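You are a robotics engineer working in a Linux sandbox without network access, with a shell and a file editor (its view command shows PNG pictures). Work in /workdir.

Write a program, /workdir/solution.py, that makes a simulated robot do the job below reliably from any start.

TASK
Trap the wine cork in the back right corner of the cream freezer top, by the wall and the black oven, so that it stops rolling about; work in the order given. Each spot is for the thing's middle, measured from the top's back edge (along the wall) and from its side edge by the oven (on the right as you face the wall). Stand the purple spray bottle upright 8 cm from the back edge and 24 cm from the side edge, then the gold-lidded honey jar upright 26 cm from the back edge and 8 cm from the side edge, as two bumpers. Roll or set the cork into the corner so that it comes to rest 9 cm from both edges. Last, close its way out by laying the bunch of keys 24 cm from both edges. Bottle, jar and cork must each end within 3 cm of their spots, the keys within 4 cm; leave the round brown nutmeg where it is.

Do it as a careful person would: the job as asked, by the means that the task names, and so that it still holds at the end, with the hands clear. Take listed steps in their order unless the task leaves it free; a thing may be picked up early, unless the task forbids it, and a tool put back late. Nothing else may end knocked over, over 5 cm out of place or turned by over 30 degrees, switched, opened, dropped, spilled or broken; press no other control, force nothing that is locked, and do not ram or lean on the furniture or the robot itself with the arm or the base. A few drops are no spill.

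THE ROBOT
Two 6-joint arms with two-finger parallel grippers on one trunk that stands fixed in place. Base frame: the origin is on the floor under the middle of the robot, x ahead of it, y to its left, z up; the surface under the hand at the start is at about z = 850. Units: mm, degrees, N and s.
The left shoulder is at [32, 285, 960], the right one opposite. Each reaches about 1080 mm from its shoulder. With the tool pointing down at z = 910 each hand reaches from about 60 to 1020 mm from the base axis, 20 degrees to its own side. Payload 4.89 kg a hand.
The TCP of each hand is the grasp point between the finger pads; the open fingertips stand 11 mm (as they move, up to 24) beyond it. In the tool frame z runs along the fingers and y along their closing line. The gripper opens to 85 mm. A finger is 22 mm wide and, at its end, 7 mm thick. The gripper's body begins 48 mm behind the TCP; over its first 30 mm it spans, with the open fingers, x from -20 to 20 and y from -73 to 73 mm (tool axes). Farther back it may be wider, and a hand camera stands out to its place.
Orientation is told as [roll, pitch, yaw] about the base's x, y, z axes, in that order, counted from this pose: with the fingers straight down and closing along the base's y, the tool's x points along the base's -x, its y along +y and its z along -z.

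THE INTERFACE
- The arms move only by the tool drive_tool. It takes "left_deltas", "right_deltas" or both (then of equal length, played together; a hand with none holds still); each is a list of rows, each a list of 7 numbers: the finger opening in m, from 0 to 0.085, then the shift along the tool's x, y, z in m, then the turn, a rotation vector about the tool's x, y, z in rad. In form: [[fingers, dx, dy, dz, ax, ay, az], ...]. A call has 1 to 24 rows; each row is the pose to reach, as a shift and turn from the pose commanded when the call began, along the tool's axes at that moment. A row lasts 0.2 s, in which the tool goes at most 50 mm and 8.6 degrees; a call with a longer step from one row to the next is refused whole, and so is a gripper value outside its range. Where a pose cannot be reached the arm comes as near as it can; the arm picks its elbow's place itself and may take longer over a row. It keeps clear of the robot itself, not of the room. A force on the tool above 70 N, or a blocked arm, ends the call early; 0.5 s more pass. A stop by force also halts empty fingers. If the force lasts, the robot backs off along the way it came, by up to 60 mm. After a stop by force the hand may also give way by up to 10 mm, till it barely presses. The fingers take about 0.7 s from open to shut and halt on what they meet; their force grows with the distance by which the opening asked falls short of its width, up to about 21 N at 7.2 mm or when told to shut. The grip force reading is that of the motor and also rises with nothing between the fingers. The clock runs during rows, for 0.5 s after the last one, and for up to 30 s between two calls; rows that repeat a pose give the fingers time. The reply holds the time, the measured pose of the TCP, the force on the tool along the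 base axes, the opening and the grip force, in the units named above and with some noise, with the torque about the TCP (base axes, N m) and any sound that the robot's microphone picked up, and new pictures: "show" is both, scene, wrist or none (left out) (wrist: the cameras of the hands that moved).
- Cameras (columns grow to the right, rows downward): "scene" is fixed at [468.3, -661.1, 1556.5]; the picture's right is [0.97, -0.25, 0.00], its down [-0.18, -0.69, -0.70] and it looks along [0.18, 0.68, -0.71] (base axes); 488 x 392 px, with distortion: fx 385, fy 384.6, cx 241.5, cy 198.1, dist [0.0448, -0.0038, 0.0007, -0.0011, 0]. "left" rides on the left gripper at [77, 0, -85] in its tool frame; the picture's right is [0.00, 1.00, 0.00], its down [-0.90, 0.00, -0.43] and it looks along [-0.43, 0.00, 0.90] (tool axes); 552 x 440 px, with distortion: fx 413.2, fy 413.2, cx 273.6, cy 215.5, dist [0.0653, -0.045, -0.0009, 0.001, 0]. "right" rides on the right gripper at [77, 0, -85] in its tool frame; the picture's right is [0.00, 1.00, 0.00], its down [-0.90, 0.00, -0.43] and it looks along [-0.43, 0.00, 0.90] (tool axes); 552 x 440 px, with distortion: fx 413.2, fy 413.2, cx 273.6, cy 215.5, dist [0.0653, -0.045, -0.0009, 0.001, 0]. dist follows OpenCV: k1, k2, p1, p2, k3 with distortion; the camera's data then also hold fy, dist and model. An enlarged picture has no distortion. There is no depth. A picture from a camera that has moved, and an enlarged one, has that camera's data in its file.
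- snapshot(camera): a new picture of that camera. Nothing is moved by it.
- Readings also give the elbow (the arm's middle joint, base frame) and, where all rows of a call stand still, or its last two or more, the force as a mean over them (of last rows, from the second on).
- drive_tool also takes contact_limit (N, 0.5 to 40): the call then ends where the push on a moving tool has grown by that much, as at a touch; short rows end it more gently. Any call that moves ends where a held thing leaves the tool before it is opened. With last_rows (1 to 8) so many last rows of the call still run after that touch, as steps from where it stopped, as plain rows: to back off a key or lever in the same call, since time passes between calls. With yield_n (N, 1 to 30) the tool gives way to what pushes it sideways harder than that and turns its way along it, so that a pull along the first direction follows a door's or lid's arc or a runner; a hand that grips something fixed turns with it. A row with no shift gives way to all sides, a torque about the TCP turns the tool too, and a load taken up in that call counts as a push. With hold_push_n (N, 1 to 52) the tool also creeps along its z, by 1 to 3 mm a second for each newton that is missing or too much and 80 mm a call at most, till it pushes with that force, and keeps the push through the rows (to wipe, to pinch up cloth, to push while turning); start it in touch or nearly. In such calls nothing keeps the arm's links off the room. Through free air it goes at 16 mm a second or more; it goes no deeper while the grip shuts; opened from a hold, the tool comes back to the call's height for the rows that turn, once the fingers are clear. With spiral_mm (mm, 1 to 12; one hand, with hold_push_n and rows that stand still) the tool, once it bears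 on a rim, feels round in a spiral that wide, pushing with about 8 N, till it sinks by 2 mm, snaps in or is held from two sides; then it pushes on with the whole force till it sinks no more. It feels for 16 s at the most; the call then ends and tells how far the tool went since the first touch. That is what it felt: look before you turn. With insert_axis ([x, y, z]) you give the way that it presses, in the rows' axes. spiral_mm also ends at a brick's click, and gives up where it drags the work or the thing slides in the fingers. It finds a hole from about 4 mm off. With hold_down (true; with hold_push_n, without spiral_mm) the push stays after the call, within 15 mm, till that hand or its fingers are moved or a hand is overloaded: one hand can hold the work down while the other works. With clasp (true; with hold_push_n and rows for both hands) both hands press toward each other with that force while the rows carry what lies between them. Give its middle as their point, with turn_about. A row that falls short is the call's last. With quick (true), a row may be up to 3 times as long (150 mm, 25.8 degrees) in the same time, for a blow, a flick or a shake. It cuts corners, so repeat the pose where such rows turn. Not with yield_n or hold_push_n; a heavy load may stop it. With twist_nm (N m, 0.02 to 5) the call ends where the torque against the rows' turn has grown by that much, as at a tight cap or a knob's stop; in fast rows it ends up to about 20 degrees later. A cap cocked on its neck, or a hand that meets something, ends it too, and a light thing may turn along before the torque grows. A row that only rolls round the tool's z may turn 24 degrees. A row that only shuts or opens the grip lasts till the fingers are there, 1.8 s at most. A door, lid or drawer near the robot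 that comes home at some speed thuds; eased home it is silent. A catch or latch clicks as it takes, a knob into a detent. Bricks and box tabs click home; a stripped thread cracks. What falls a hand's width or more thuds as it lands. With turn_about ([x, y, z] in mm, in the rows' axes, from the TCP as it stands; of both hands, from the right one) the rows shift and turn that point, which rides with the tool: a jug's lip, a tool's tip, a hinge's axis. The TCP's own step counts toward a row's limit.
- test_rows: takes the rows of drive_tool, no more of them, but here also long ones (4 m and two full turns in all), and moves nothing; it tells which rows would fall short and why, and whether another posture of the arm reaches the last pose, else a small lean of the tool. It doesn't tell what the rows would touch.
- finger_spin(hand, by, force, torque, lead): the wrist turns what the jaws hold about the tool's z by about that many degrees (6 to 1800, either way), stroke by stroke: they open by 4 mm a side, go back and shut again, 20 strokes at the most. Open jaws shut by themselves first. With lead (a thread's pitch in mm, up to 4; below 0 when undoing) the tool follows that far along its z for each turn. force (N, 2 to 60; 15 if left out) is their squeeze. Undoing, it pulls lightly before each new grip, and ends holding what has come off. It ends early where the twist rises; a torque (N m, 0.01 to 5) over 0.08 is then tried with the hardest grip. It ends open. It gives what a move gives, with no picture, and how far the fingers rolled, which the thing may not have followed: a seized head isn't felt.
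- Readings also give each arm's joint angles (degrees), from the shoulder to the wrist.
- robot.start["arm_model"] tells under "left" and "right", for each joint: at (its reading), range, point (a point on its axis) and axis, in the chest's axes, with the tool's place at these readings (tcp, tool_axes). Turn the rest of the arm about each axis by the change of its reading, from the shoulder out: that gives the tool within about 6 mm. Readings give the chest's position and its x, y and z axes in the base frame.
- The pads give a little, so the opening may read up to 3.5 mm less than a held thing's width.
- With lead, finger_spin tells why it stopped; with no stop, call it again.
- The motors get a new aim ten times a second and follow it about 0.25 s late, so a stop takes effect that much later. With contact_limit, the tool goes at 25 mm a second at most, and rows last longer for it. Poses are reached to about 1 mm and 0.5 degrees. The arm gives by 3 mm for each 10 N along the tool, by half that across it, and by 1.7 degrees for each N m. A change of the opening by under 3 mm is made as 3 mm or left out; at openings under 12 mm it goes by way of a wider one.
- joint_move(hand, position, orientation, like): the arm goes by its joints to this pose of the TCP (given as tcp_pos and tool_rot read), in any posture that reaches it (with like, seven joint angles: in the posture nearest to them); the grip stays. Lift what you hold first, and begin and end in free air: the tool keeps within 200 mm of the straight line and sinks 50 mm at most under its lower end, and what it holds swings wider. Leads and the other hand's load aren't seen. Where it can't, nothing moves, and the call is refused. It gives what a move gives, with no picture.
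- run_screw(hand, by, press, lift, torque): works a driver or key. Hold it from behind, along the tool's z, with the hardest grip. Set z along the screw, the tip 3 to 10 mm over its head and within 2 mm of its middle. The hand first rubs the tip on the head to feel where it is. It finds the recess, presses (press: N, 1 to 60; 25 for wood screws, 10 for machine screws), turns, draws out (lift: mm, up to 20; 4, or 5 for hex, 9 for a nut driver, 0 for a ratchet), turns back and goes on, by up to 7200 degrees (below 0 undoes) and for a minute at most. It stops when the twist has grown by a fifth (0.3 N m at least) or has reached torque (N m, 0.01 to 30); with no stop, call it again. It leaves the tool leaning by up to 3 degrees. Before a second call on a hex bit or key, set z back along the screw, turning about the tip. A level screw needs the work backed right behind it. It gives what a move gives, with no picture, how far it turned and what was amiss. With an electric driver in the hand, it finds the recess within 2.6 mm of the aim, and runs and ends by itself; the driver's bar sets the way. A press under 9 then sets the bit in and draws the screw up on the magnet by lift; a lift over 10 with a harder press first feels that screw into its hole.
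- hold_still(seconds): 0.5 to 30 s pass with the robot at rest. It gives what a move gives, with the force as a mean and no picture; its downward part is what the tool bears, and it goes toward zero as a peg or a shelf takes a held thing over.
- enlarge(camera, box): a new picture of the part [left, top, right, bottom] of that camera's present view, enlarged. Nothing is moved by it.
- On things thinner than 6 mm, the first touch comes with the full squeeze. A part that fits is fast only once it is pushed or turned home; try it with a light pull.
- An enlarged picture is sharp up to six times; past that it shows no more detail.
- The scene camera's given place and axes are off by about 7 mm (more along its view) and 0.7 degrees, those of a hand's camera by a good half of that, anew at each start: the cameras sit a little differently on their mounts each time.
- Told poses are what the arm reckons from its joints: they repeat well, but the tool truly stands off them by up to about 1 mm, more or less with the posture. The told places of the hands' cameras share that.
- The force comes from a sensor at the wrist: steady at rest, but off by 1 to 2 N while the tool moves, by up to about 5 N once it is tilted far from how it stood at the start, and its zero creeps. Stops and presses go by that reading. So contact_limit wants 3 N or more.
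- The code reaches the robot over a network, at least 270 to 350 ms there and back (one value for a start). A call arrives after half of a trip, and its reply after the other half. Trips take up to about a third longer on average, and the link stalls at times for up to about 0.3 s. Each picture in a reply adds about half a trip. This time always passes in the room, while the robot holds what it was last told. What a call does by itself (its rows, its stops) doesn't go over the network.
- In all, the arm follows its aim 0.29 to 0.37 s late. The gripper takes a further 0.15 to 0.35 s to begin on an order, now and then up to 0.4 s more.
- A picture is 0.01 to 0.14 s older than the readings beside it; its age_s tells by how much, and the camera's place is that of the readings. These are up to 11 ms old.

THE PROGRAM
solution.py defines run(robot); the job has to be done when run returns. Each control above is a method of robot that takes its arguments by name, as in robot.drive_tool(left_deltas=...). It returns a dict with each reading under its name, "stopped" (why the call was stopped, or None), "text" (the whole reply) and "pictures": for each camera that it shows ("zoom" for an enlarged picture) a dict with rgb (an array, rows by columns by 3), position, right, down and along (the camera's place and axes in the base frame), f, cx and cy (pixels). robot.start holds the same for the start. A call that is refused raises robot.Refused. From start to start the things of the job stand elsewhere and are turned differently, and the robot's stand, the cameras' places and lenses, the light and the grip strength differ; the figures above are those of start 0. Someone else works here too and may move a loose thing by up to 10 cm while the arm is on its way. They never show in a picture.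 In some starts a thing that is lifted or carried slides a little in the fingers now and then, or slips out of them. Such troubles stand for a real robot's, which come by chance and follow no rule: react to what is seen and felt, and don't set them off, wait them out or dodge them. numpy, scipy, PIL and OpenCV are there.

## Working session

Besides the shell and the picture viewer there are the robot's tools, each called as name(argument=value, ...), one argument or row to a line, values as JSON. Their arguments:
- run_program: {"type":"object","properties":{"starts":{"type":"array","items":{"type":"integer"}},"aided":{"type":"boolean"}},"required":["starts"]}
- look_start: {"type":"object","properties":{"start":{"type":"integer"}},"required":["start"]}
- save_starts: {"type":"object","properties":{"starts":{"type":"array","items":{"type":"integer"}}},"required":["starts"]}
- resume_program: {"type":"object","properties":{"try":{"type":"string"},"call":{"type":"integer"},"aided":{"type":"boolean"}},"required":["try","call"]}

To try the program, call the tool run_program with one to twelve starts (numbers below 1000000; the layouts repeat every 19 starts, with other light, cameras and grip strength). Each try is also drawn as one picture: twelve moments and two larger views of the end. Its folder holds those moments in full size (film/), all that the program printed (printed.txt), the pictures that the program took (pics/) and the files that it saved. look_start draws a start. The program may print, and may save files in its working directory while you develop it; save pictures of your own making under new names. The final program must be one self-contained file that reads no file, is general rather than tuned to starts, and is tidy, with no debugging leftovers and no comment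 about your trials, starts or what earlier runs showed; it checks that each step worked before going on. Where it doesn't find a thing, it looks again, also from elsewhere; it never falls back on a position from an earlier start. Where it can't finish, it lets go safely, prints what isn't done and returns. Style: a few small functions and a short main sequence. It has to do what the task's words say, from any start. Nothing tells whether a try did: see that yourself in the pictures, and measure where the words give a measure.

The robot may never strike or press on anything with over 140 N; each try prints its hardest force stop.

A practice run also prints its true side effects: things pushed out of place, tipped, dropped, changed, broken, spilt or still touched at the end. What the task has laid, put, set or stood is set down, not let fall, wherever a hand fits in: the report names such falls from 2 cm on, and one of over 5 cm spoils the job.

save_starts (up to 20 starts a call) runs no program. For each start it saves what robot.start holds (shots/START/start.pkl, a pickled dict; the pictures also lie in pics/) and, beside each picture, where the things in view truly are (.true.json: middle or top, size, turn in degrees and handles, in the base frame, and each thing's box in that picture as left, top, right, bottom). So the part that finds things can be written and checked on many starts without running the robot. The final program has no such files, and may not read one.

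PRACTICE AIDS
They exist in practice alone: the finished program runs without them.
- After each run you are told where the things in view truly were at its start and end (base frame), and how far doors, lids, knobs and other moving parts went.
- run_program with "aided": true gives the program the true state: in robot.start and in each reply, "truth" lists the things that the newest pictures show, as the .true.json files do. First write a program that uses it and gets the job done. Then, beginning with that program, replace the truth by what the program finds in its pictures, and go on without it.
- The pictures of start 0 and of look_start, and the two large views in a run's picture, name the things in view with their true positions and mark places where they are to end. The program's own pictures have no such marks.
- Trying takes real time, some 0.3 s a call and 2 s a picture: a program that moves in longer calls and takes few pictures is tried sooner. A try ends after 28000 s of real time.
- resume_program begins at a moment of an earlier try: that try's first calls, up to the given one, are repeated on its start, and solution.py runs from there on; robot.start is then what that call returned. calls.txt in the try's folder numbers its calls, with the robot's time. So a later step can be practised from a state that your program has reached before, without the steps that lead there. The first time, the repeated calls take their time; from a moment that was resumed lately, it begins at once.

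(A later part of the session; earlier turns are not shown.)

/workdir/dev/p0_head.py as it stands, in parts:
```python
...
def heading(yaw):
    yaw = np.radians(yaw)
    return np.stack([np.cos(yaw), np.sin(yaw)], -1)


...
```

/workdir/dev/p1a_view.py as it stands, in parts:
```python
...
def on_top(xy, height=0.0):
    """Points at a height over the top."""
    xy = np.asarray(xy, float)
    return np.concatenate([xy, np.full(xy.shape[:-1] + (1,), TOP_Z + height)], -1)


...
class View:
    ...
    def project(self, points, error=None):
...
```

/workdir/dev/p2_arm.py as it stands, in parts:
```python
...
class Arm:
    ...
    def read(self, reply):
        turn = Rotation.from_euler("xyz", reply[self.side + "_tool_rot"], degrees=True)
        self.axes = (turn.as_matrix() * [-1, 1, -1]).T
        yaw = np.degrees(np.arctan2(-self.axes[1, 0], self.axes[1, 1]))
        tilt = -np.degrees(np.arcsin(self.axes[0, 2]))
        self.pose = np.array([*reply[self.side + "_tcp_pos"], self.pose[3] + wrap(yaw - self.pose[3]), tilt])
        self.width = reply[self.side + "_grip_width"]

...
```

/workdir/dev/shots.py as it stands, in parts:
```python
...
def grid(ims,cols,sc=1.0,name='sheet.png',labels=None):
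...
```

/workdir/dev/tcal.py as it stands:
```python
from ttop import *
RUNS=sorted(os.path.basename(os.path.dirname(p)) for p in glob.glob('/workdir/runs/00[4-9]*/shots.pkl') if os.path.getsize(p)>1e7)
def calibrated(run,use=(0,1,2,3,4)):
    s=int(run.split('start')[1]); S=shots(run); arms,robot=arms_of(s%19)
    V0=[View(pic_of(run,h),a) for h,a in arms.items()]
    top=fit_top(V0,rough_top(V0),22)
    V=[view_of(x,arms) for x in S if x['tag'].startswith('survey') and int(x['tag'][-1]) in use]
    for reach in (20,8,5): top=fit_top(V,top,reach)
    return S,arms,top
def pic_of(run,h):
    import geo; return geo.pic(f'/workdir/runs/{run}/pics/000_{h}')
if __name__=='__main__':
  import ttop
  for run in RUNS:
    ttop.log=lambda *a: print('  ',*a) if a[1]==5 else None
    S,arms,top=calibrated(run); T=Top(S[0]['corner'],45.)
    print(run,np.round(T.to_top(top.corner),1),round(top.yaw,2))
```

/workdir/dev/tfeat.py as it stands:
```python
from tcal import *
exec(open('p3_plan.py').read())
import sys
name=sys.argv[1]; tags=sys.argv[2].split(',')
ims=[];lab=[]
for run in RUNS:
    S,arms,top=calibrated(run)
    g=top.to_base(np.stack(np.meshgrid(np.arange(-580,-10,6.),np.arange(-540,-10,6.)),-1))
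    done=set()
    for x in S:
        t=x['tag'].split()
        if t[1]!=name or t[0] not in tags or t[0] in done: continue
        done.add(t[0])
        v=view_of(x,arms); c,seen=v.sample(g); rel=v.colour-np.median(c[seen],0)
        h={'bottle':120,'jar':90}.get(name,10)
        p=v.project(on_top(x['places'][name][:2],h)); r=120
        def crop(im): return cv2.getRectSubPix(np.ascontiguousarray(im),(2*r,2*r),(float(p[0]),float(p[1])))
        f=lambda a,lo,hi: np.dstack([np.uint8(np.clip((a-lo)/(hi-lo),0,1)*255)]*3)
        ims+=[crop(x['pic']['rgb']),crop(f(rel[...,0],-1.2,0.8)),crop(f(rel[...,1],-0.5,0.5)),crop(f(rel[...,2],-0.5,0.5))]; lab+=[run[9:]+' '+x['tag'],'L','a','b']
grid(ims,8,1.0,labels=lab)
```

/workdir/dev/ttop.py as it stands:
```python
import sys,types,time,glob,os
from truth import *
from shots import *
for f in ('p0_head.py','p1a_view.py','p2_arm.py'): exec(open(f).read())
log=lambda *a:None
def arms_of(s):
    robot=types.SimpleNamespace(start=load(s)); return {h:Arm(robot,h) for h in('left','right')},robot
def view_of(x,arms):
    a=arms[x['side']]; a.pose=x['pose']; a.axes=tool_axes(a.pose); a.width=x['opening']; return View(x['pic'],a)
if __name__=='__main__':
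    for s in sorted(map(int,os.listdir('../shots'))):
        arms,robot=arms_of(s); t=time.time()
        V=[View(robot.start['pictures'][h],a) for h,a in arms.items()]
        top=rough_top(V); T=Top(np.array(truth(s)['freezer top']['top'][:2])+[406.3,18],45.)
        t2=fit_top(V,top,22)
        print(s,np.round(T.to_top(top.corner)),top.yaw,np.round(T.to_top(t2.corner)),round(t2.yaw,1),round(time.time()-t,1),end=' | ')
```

View /workdir/dev/a.png

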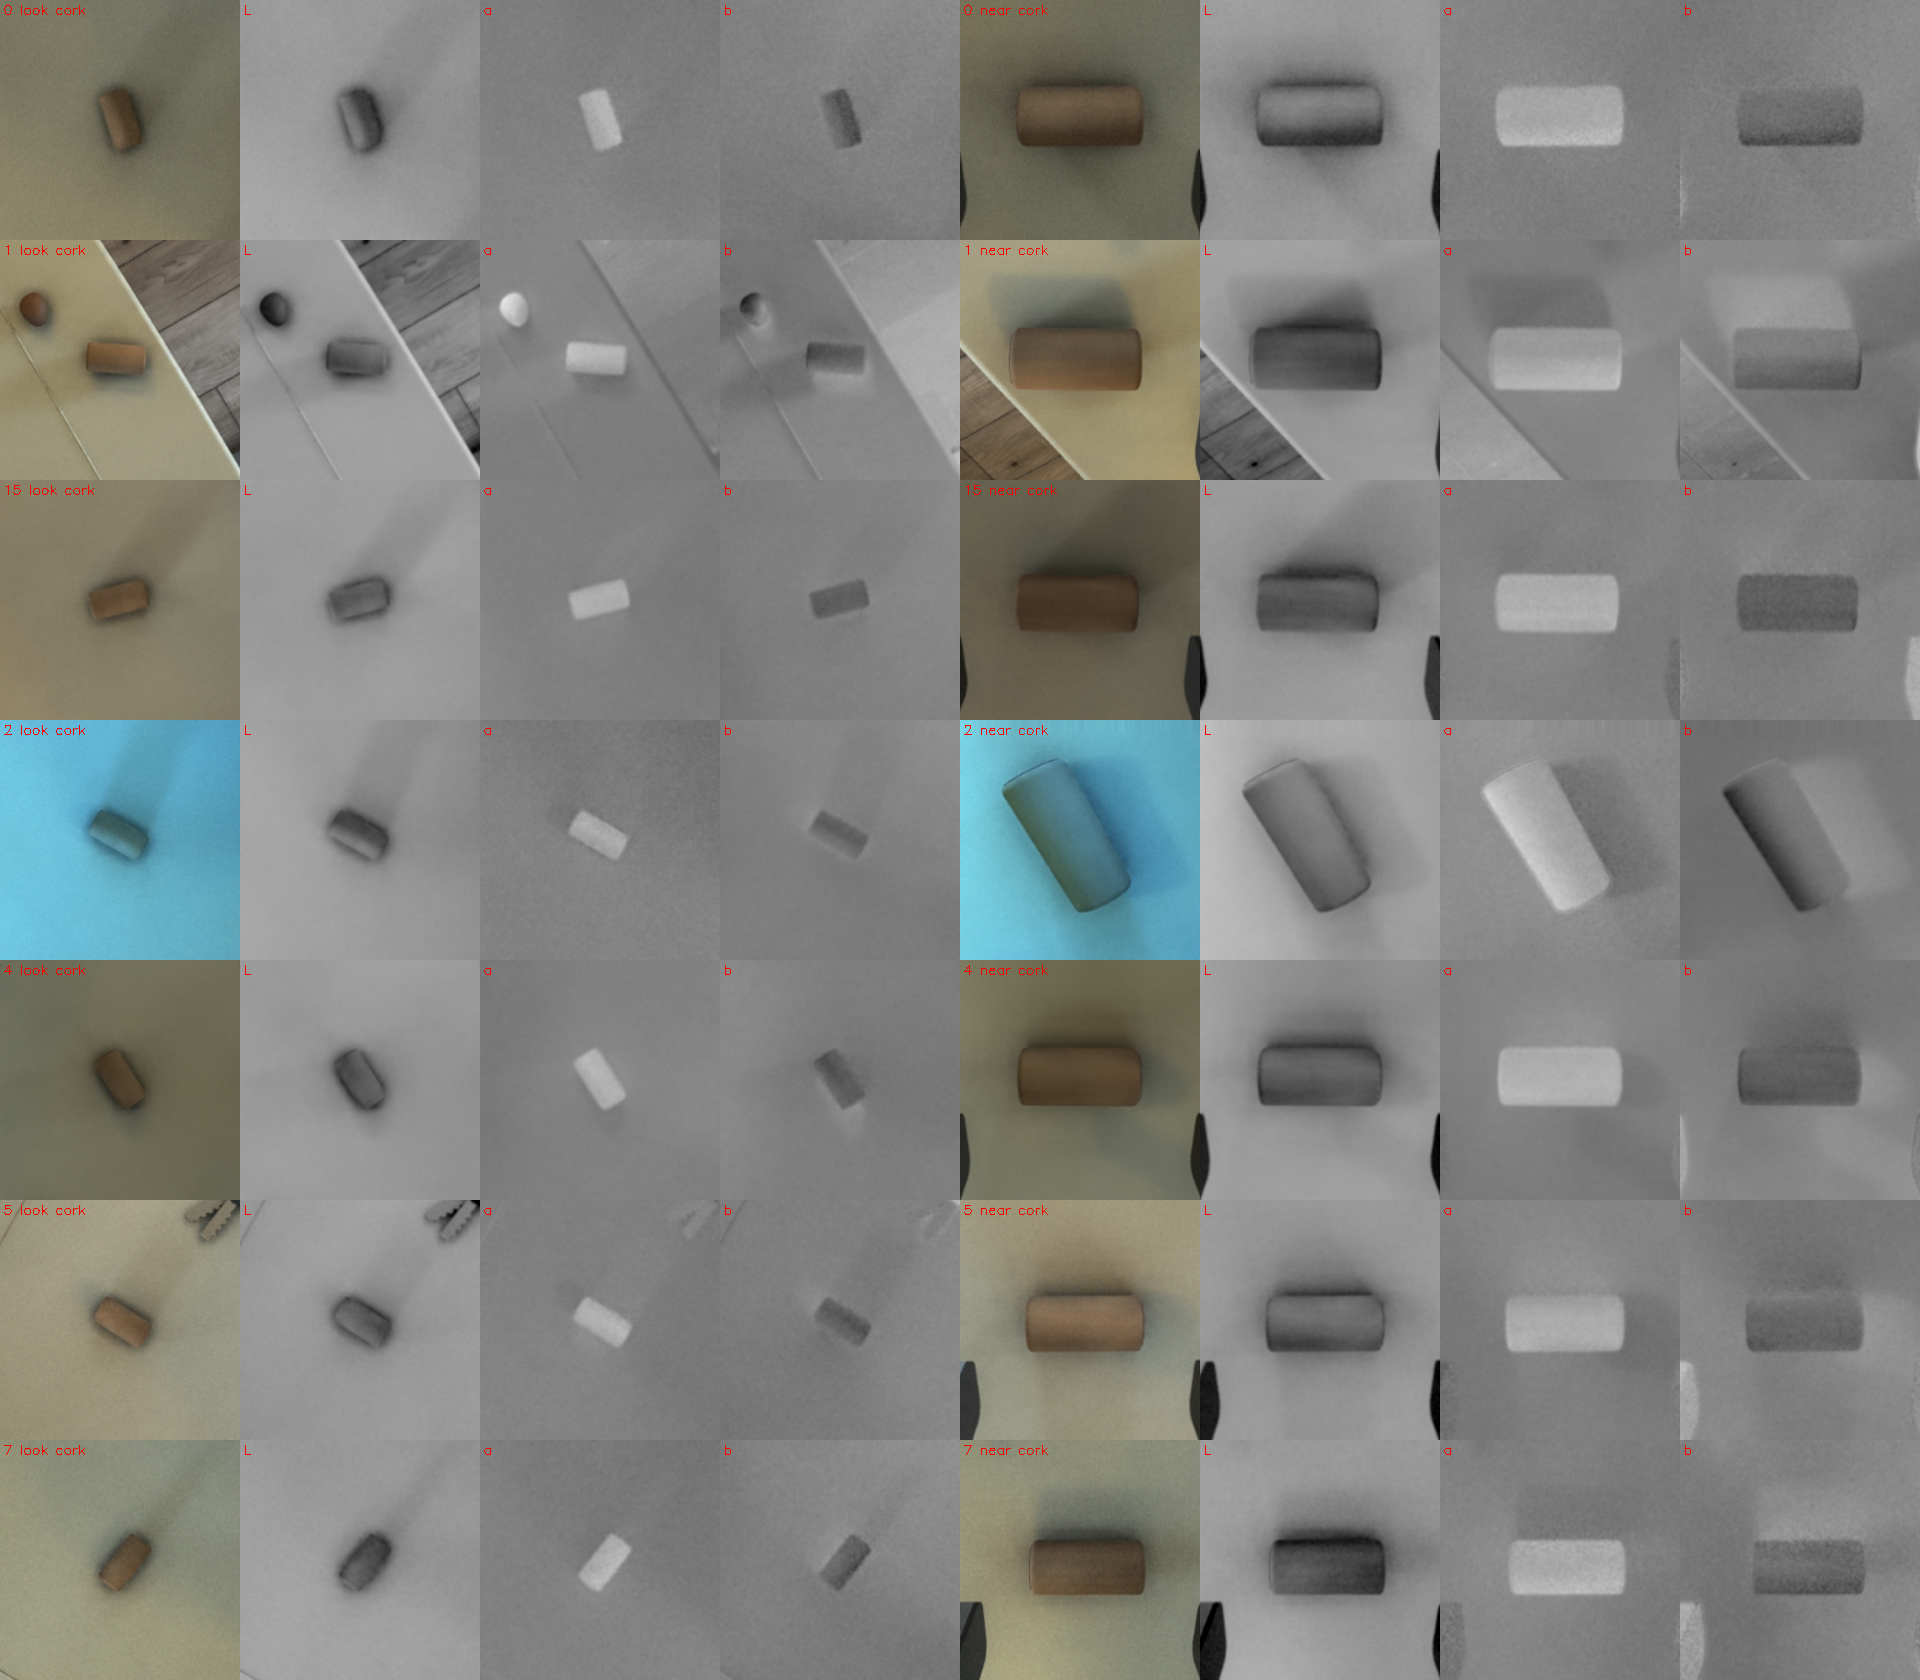

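View /workdir/dev/b.png

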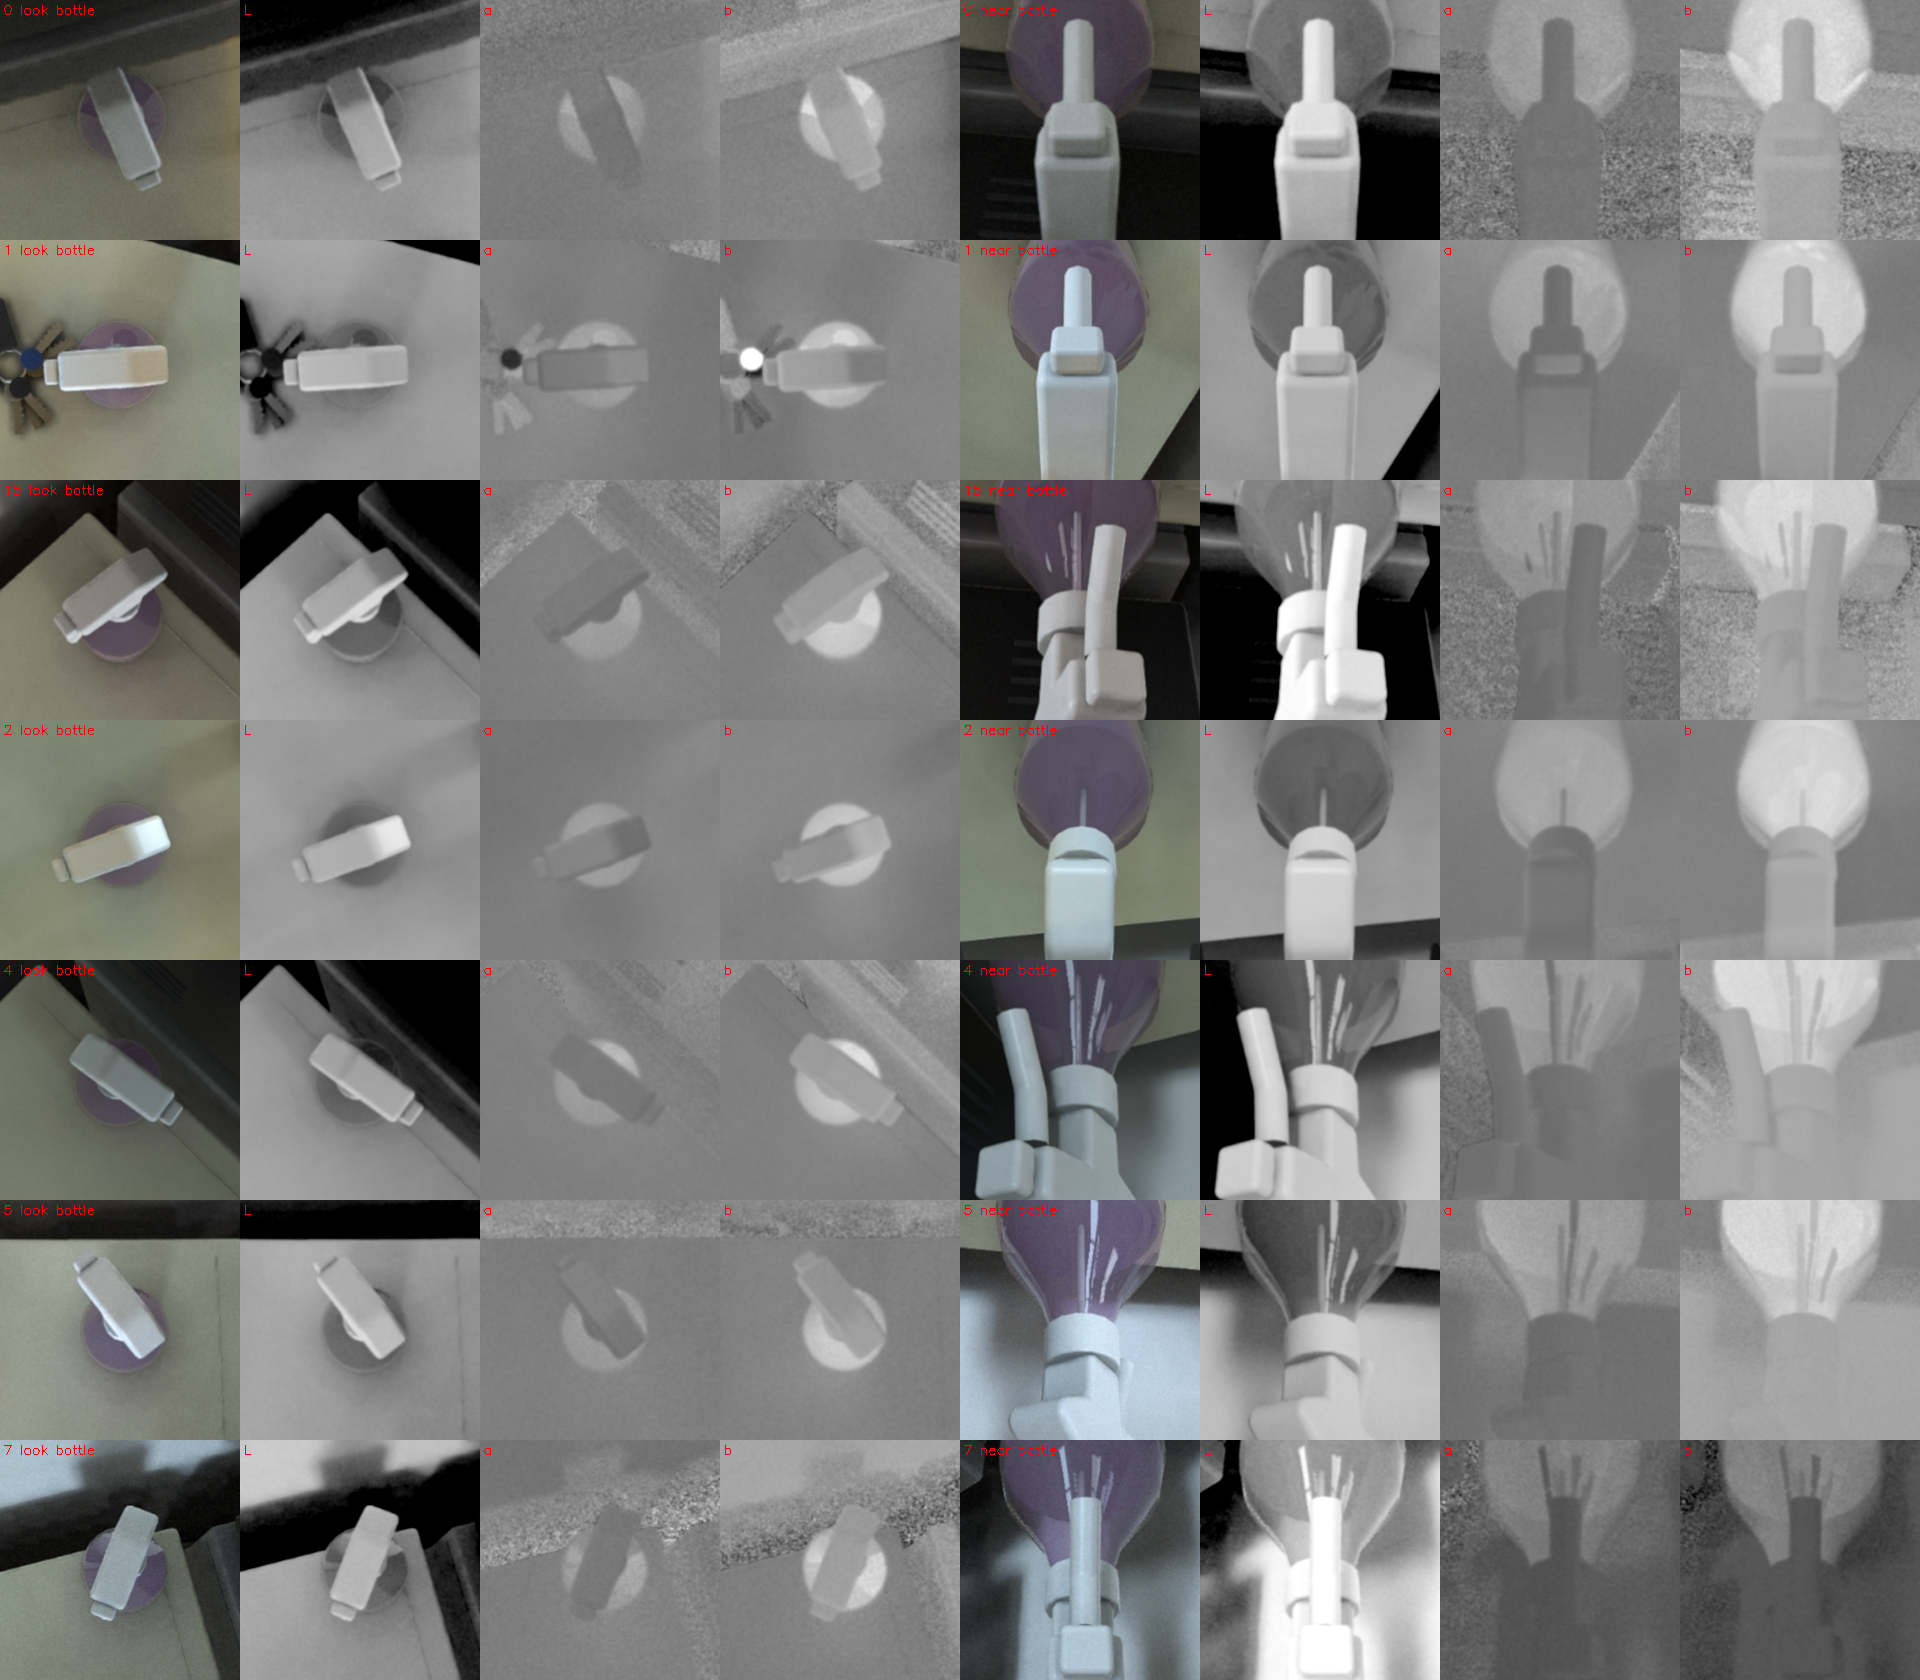

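```bash
cd /workdir/dev; python tfeat.py keys look,near; cp sheet.png a.png; python tfeat.py jar hover,near; cp sheet.png b.png
```

```text
(no output)
```

View /workdir/dev/a.png

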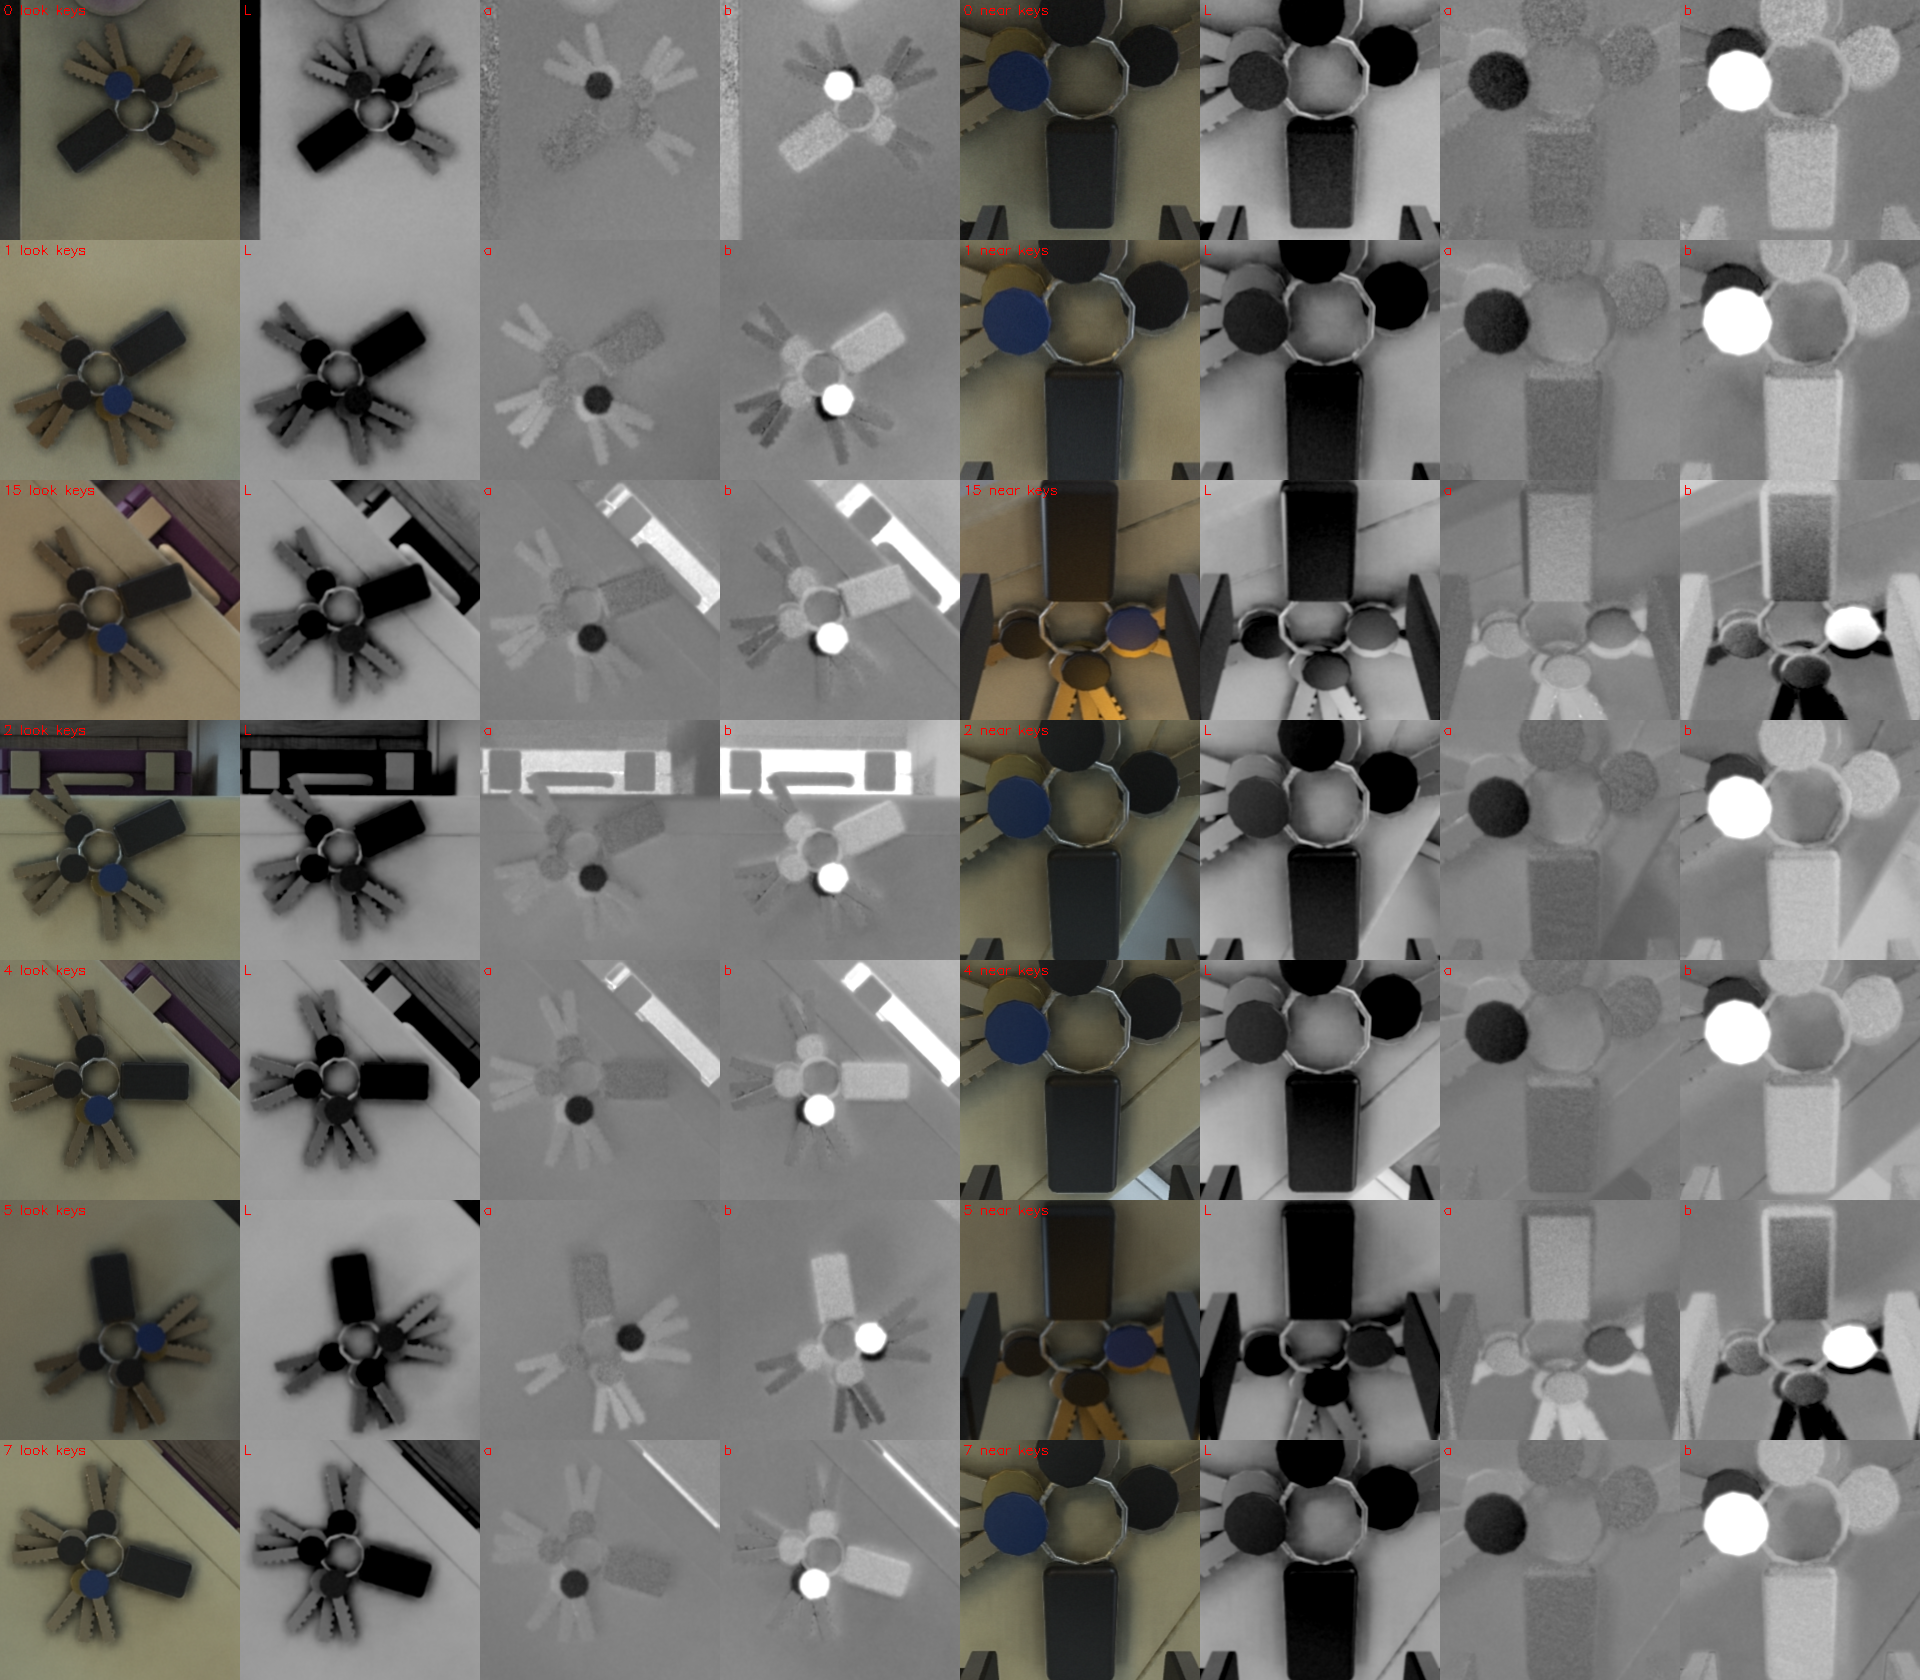

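View /workdir/dev/b.png

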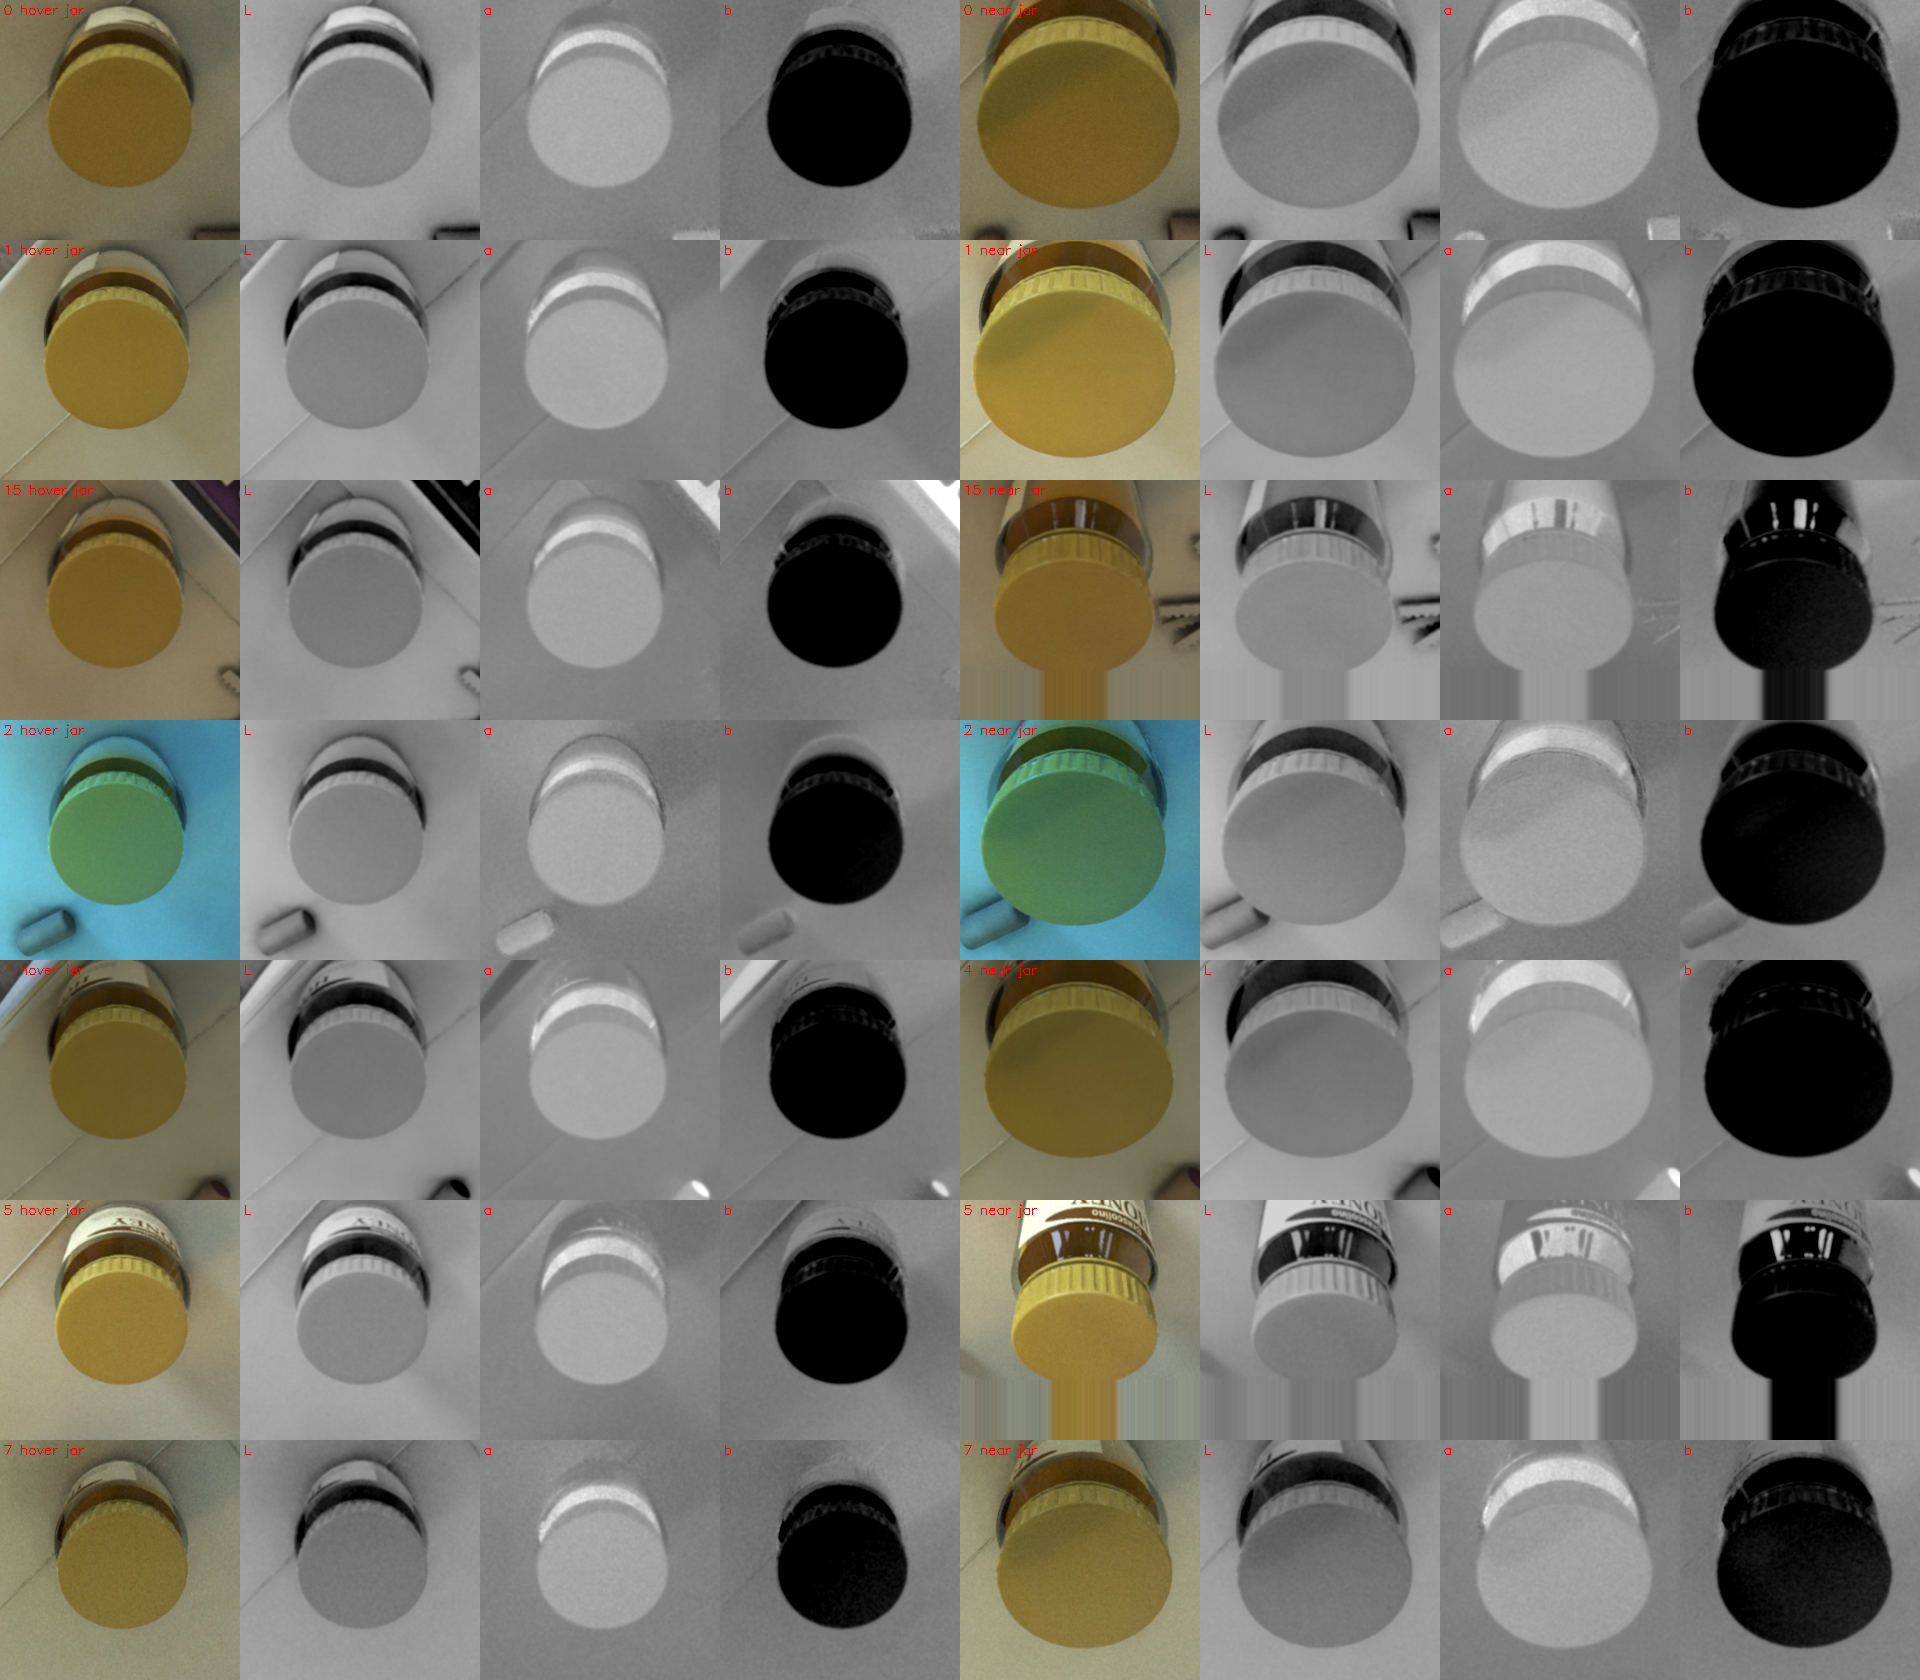

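```bash
cd /workdir/dev; cat > trect.py <<'EOF'
from tcal import *
exec(open('p3_plan.py').read())
ims=[];lab=[]
for run in ['005_start1','005_start7','005_start4']:
    S,arms,top=calibrated(run)
    for tag,h in (('look keys',10),('check keys',10),('look bottle',184),('check bottle',184)):
        x=[x for x in S if x['tag']==tag][-1]; v=view_of(x,arms); p=x['places'][tag.split()[1]]
        s=np.arange(-90,90,0.4); X,Y=np.meshgrid(s,-s)
        xy=p[:2]+X[...,None]*heading(p[2])+Y[...,None]*heading(p[2]+90)
        im=cv2.remap(x['pic']['rgb'],v.project(on_top(xy,h)).astype(np.float32),None,cv2.INTER_LINEAR)
        im=np.uint8(np.clip(im*1.5,0,255))
        for k in range(-80,81,20):
            c=int((k+90)/0.4); col=(255,0,0) if k==0 else (0,255,255)
            im[c,::3]=col; im[::3,c]=col
        ims.append(im); lab.append(run[9:]+' '+tag)
grid(ims,4,1.0,labels=lab)
EOF
python trect.py
```

```text
(no output)
```

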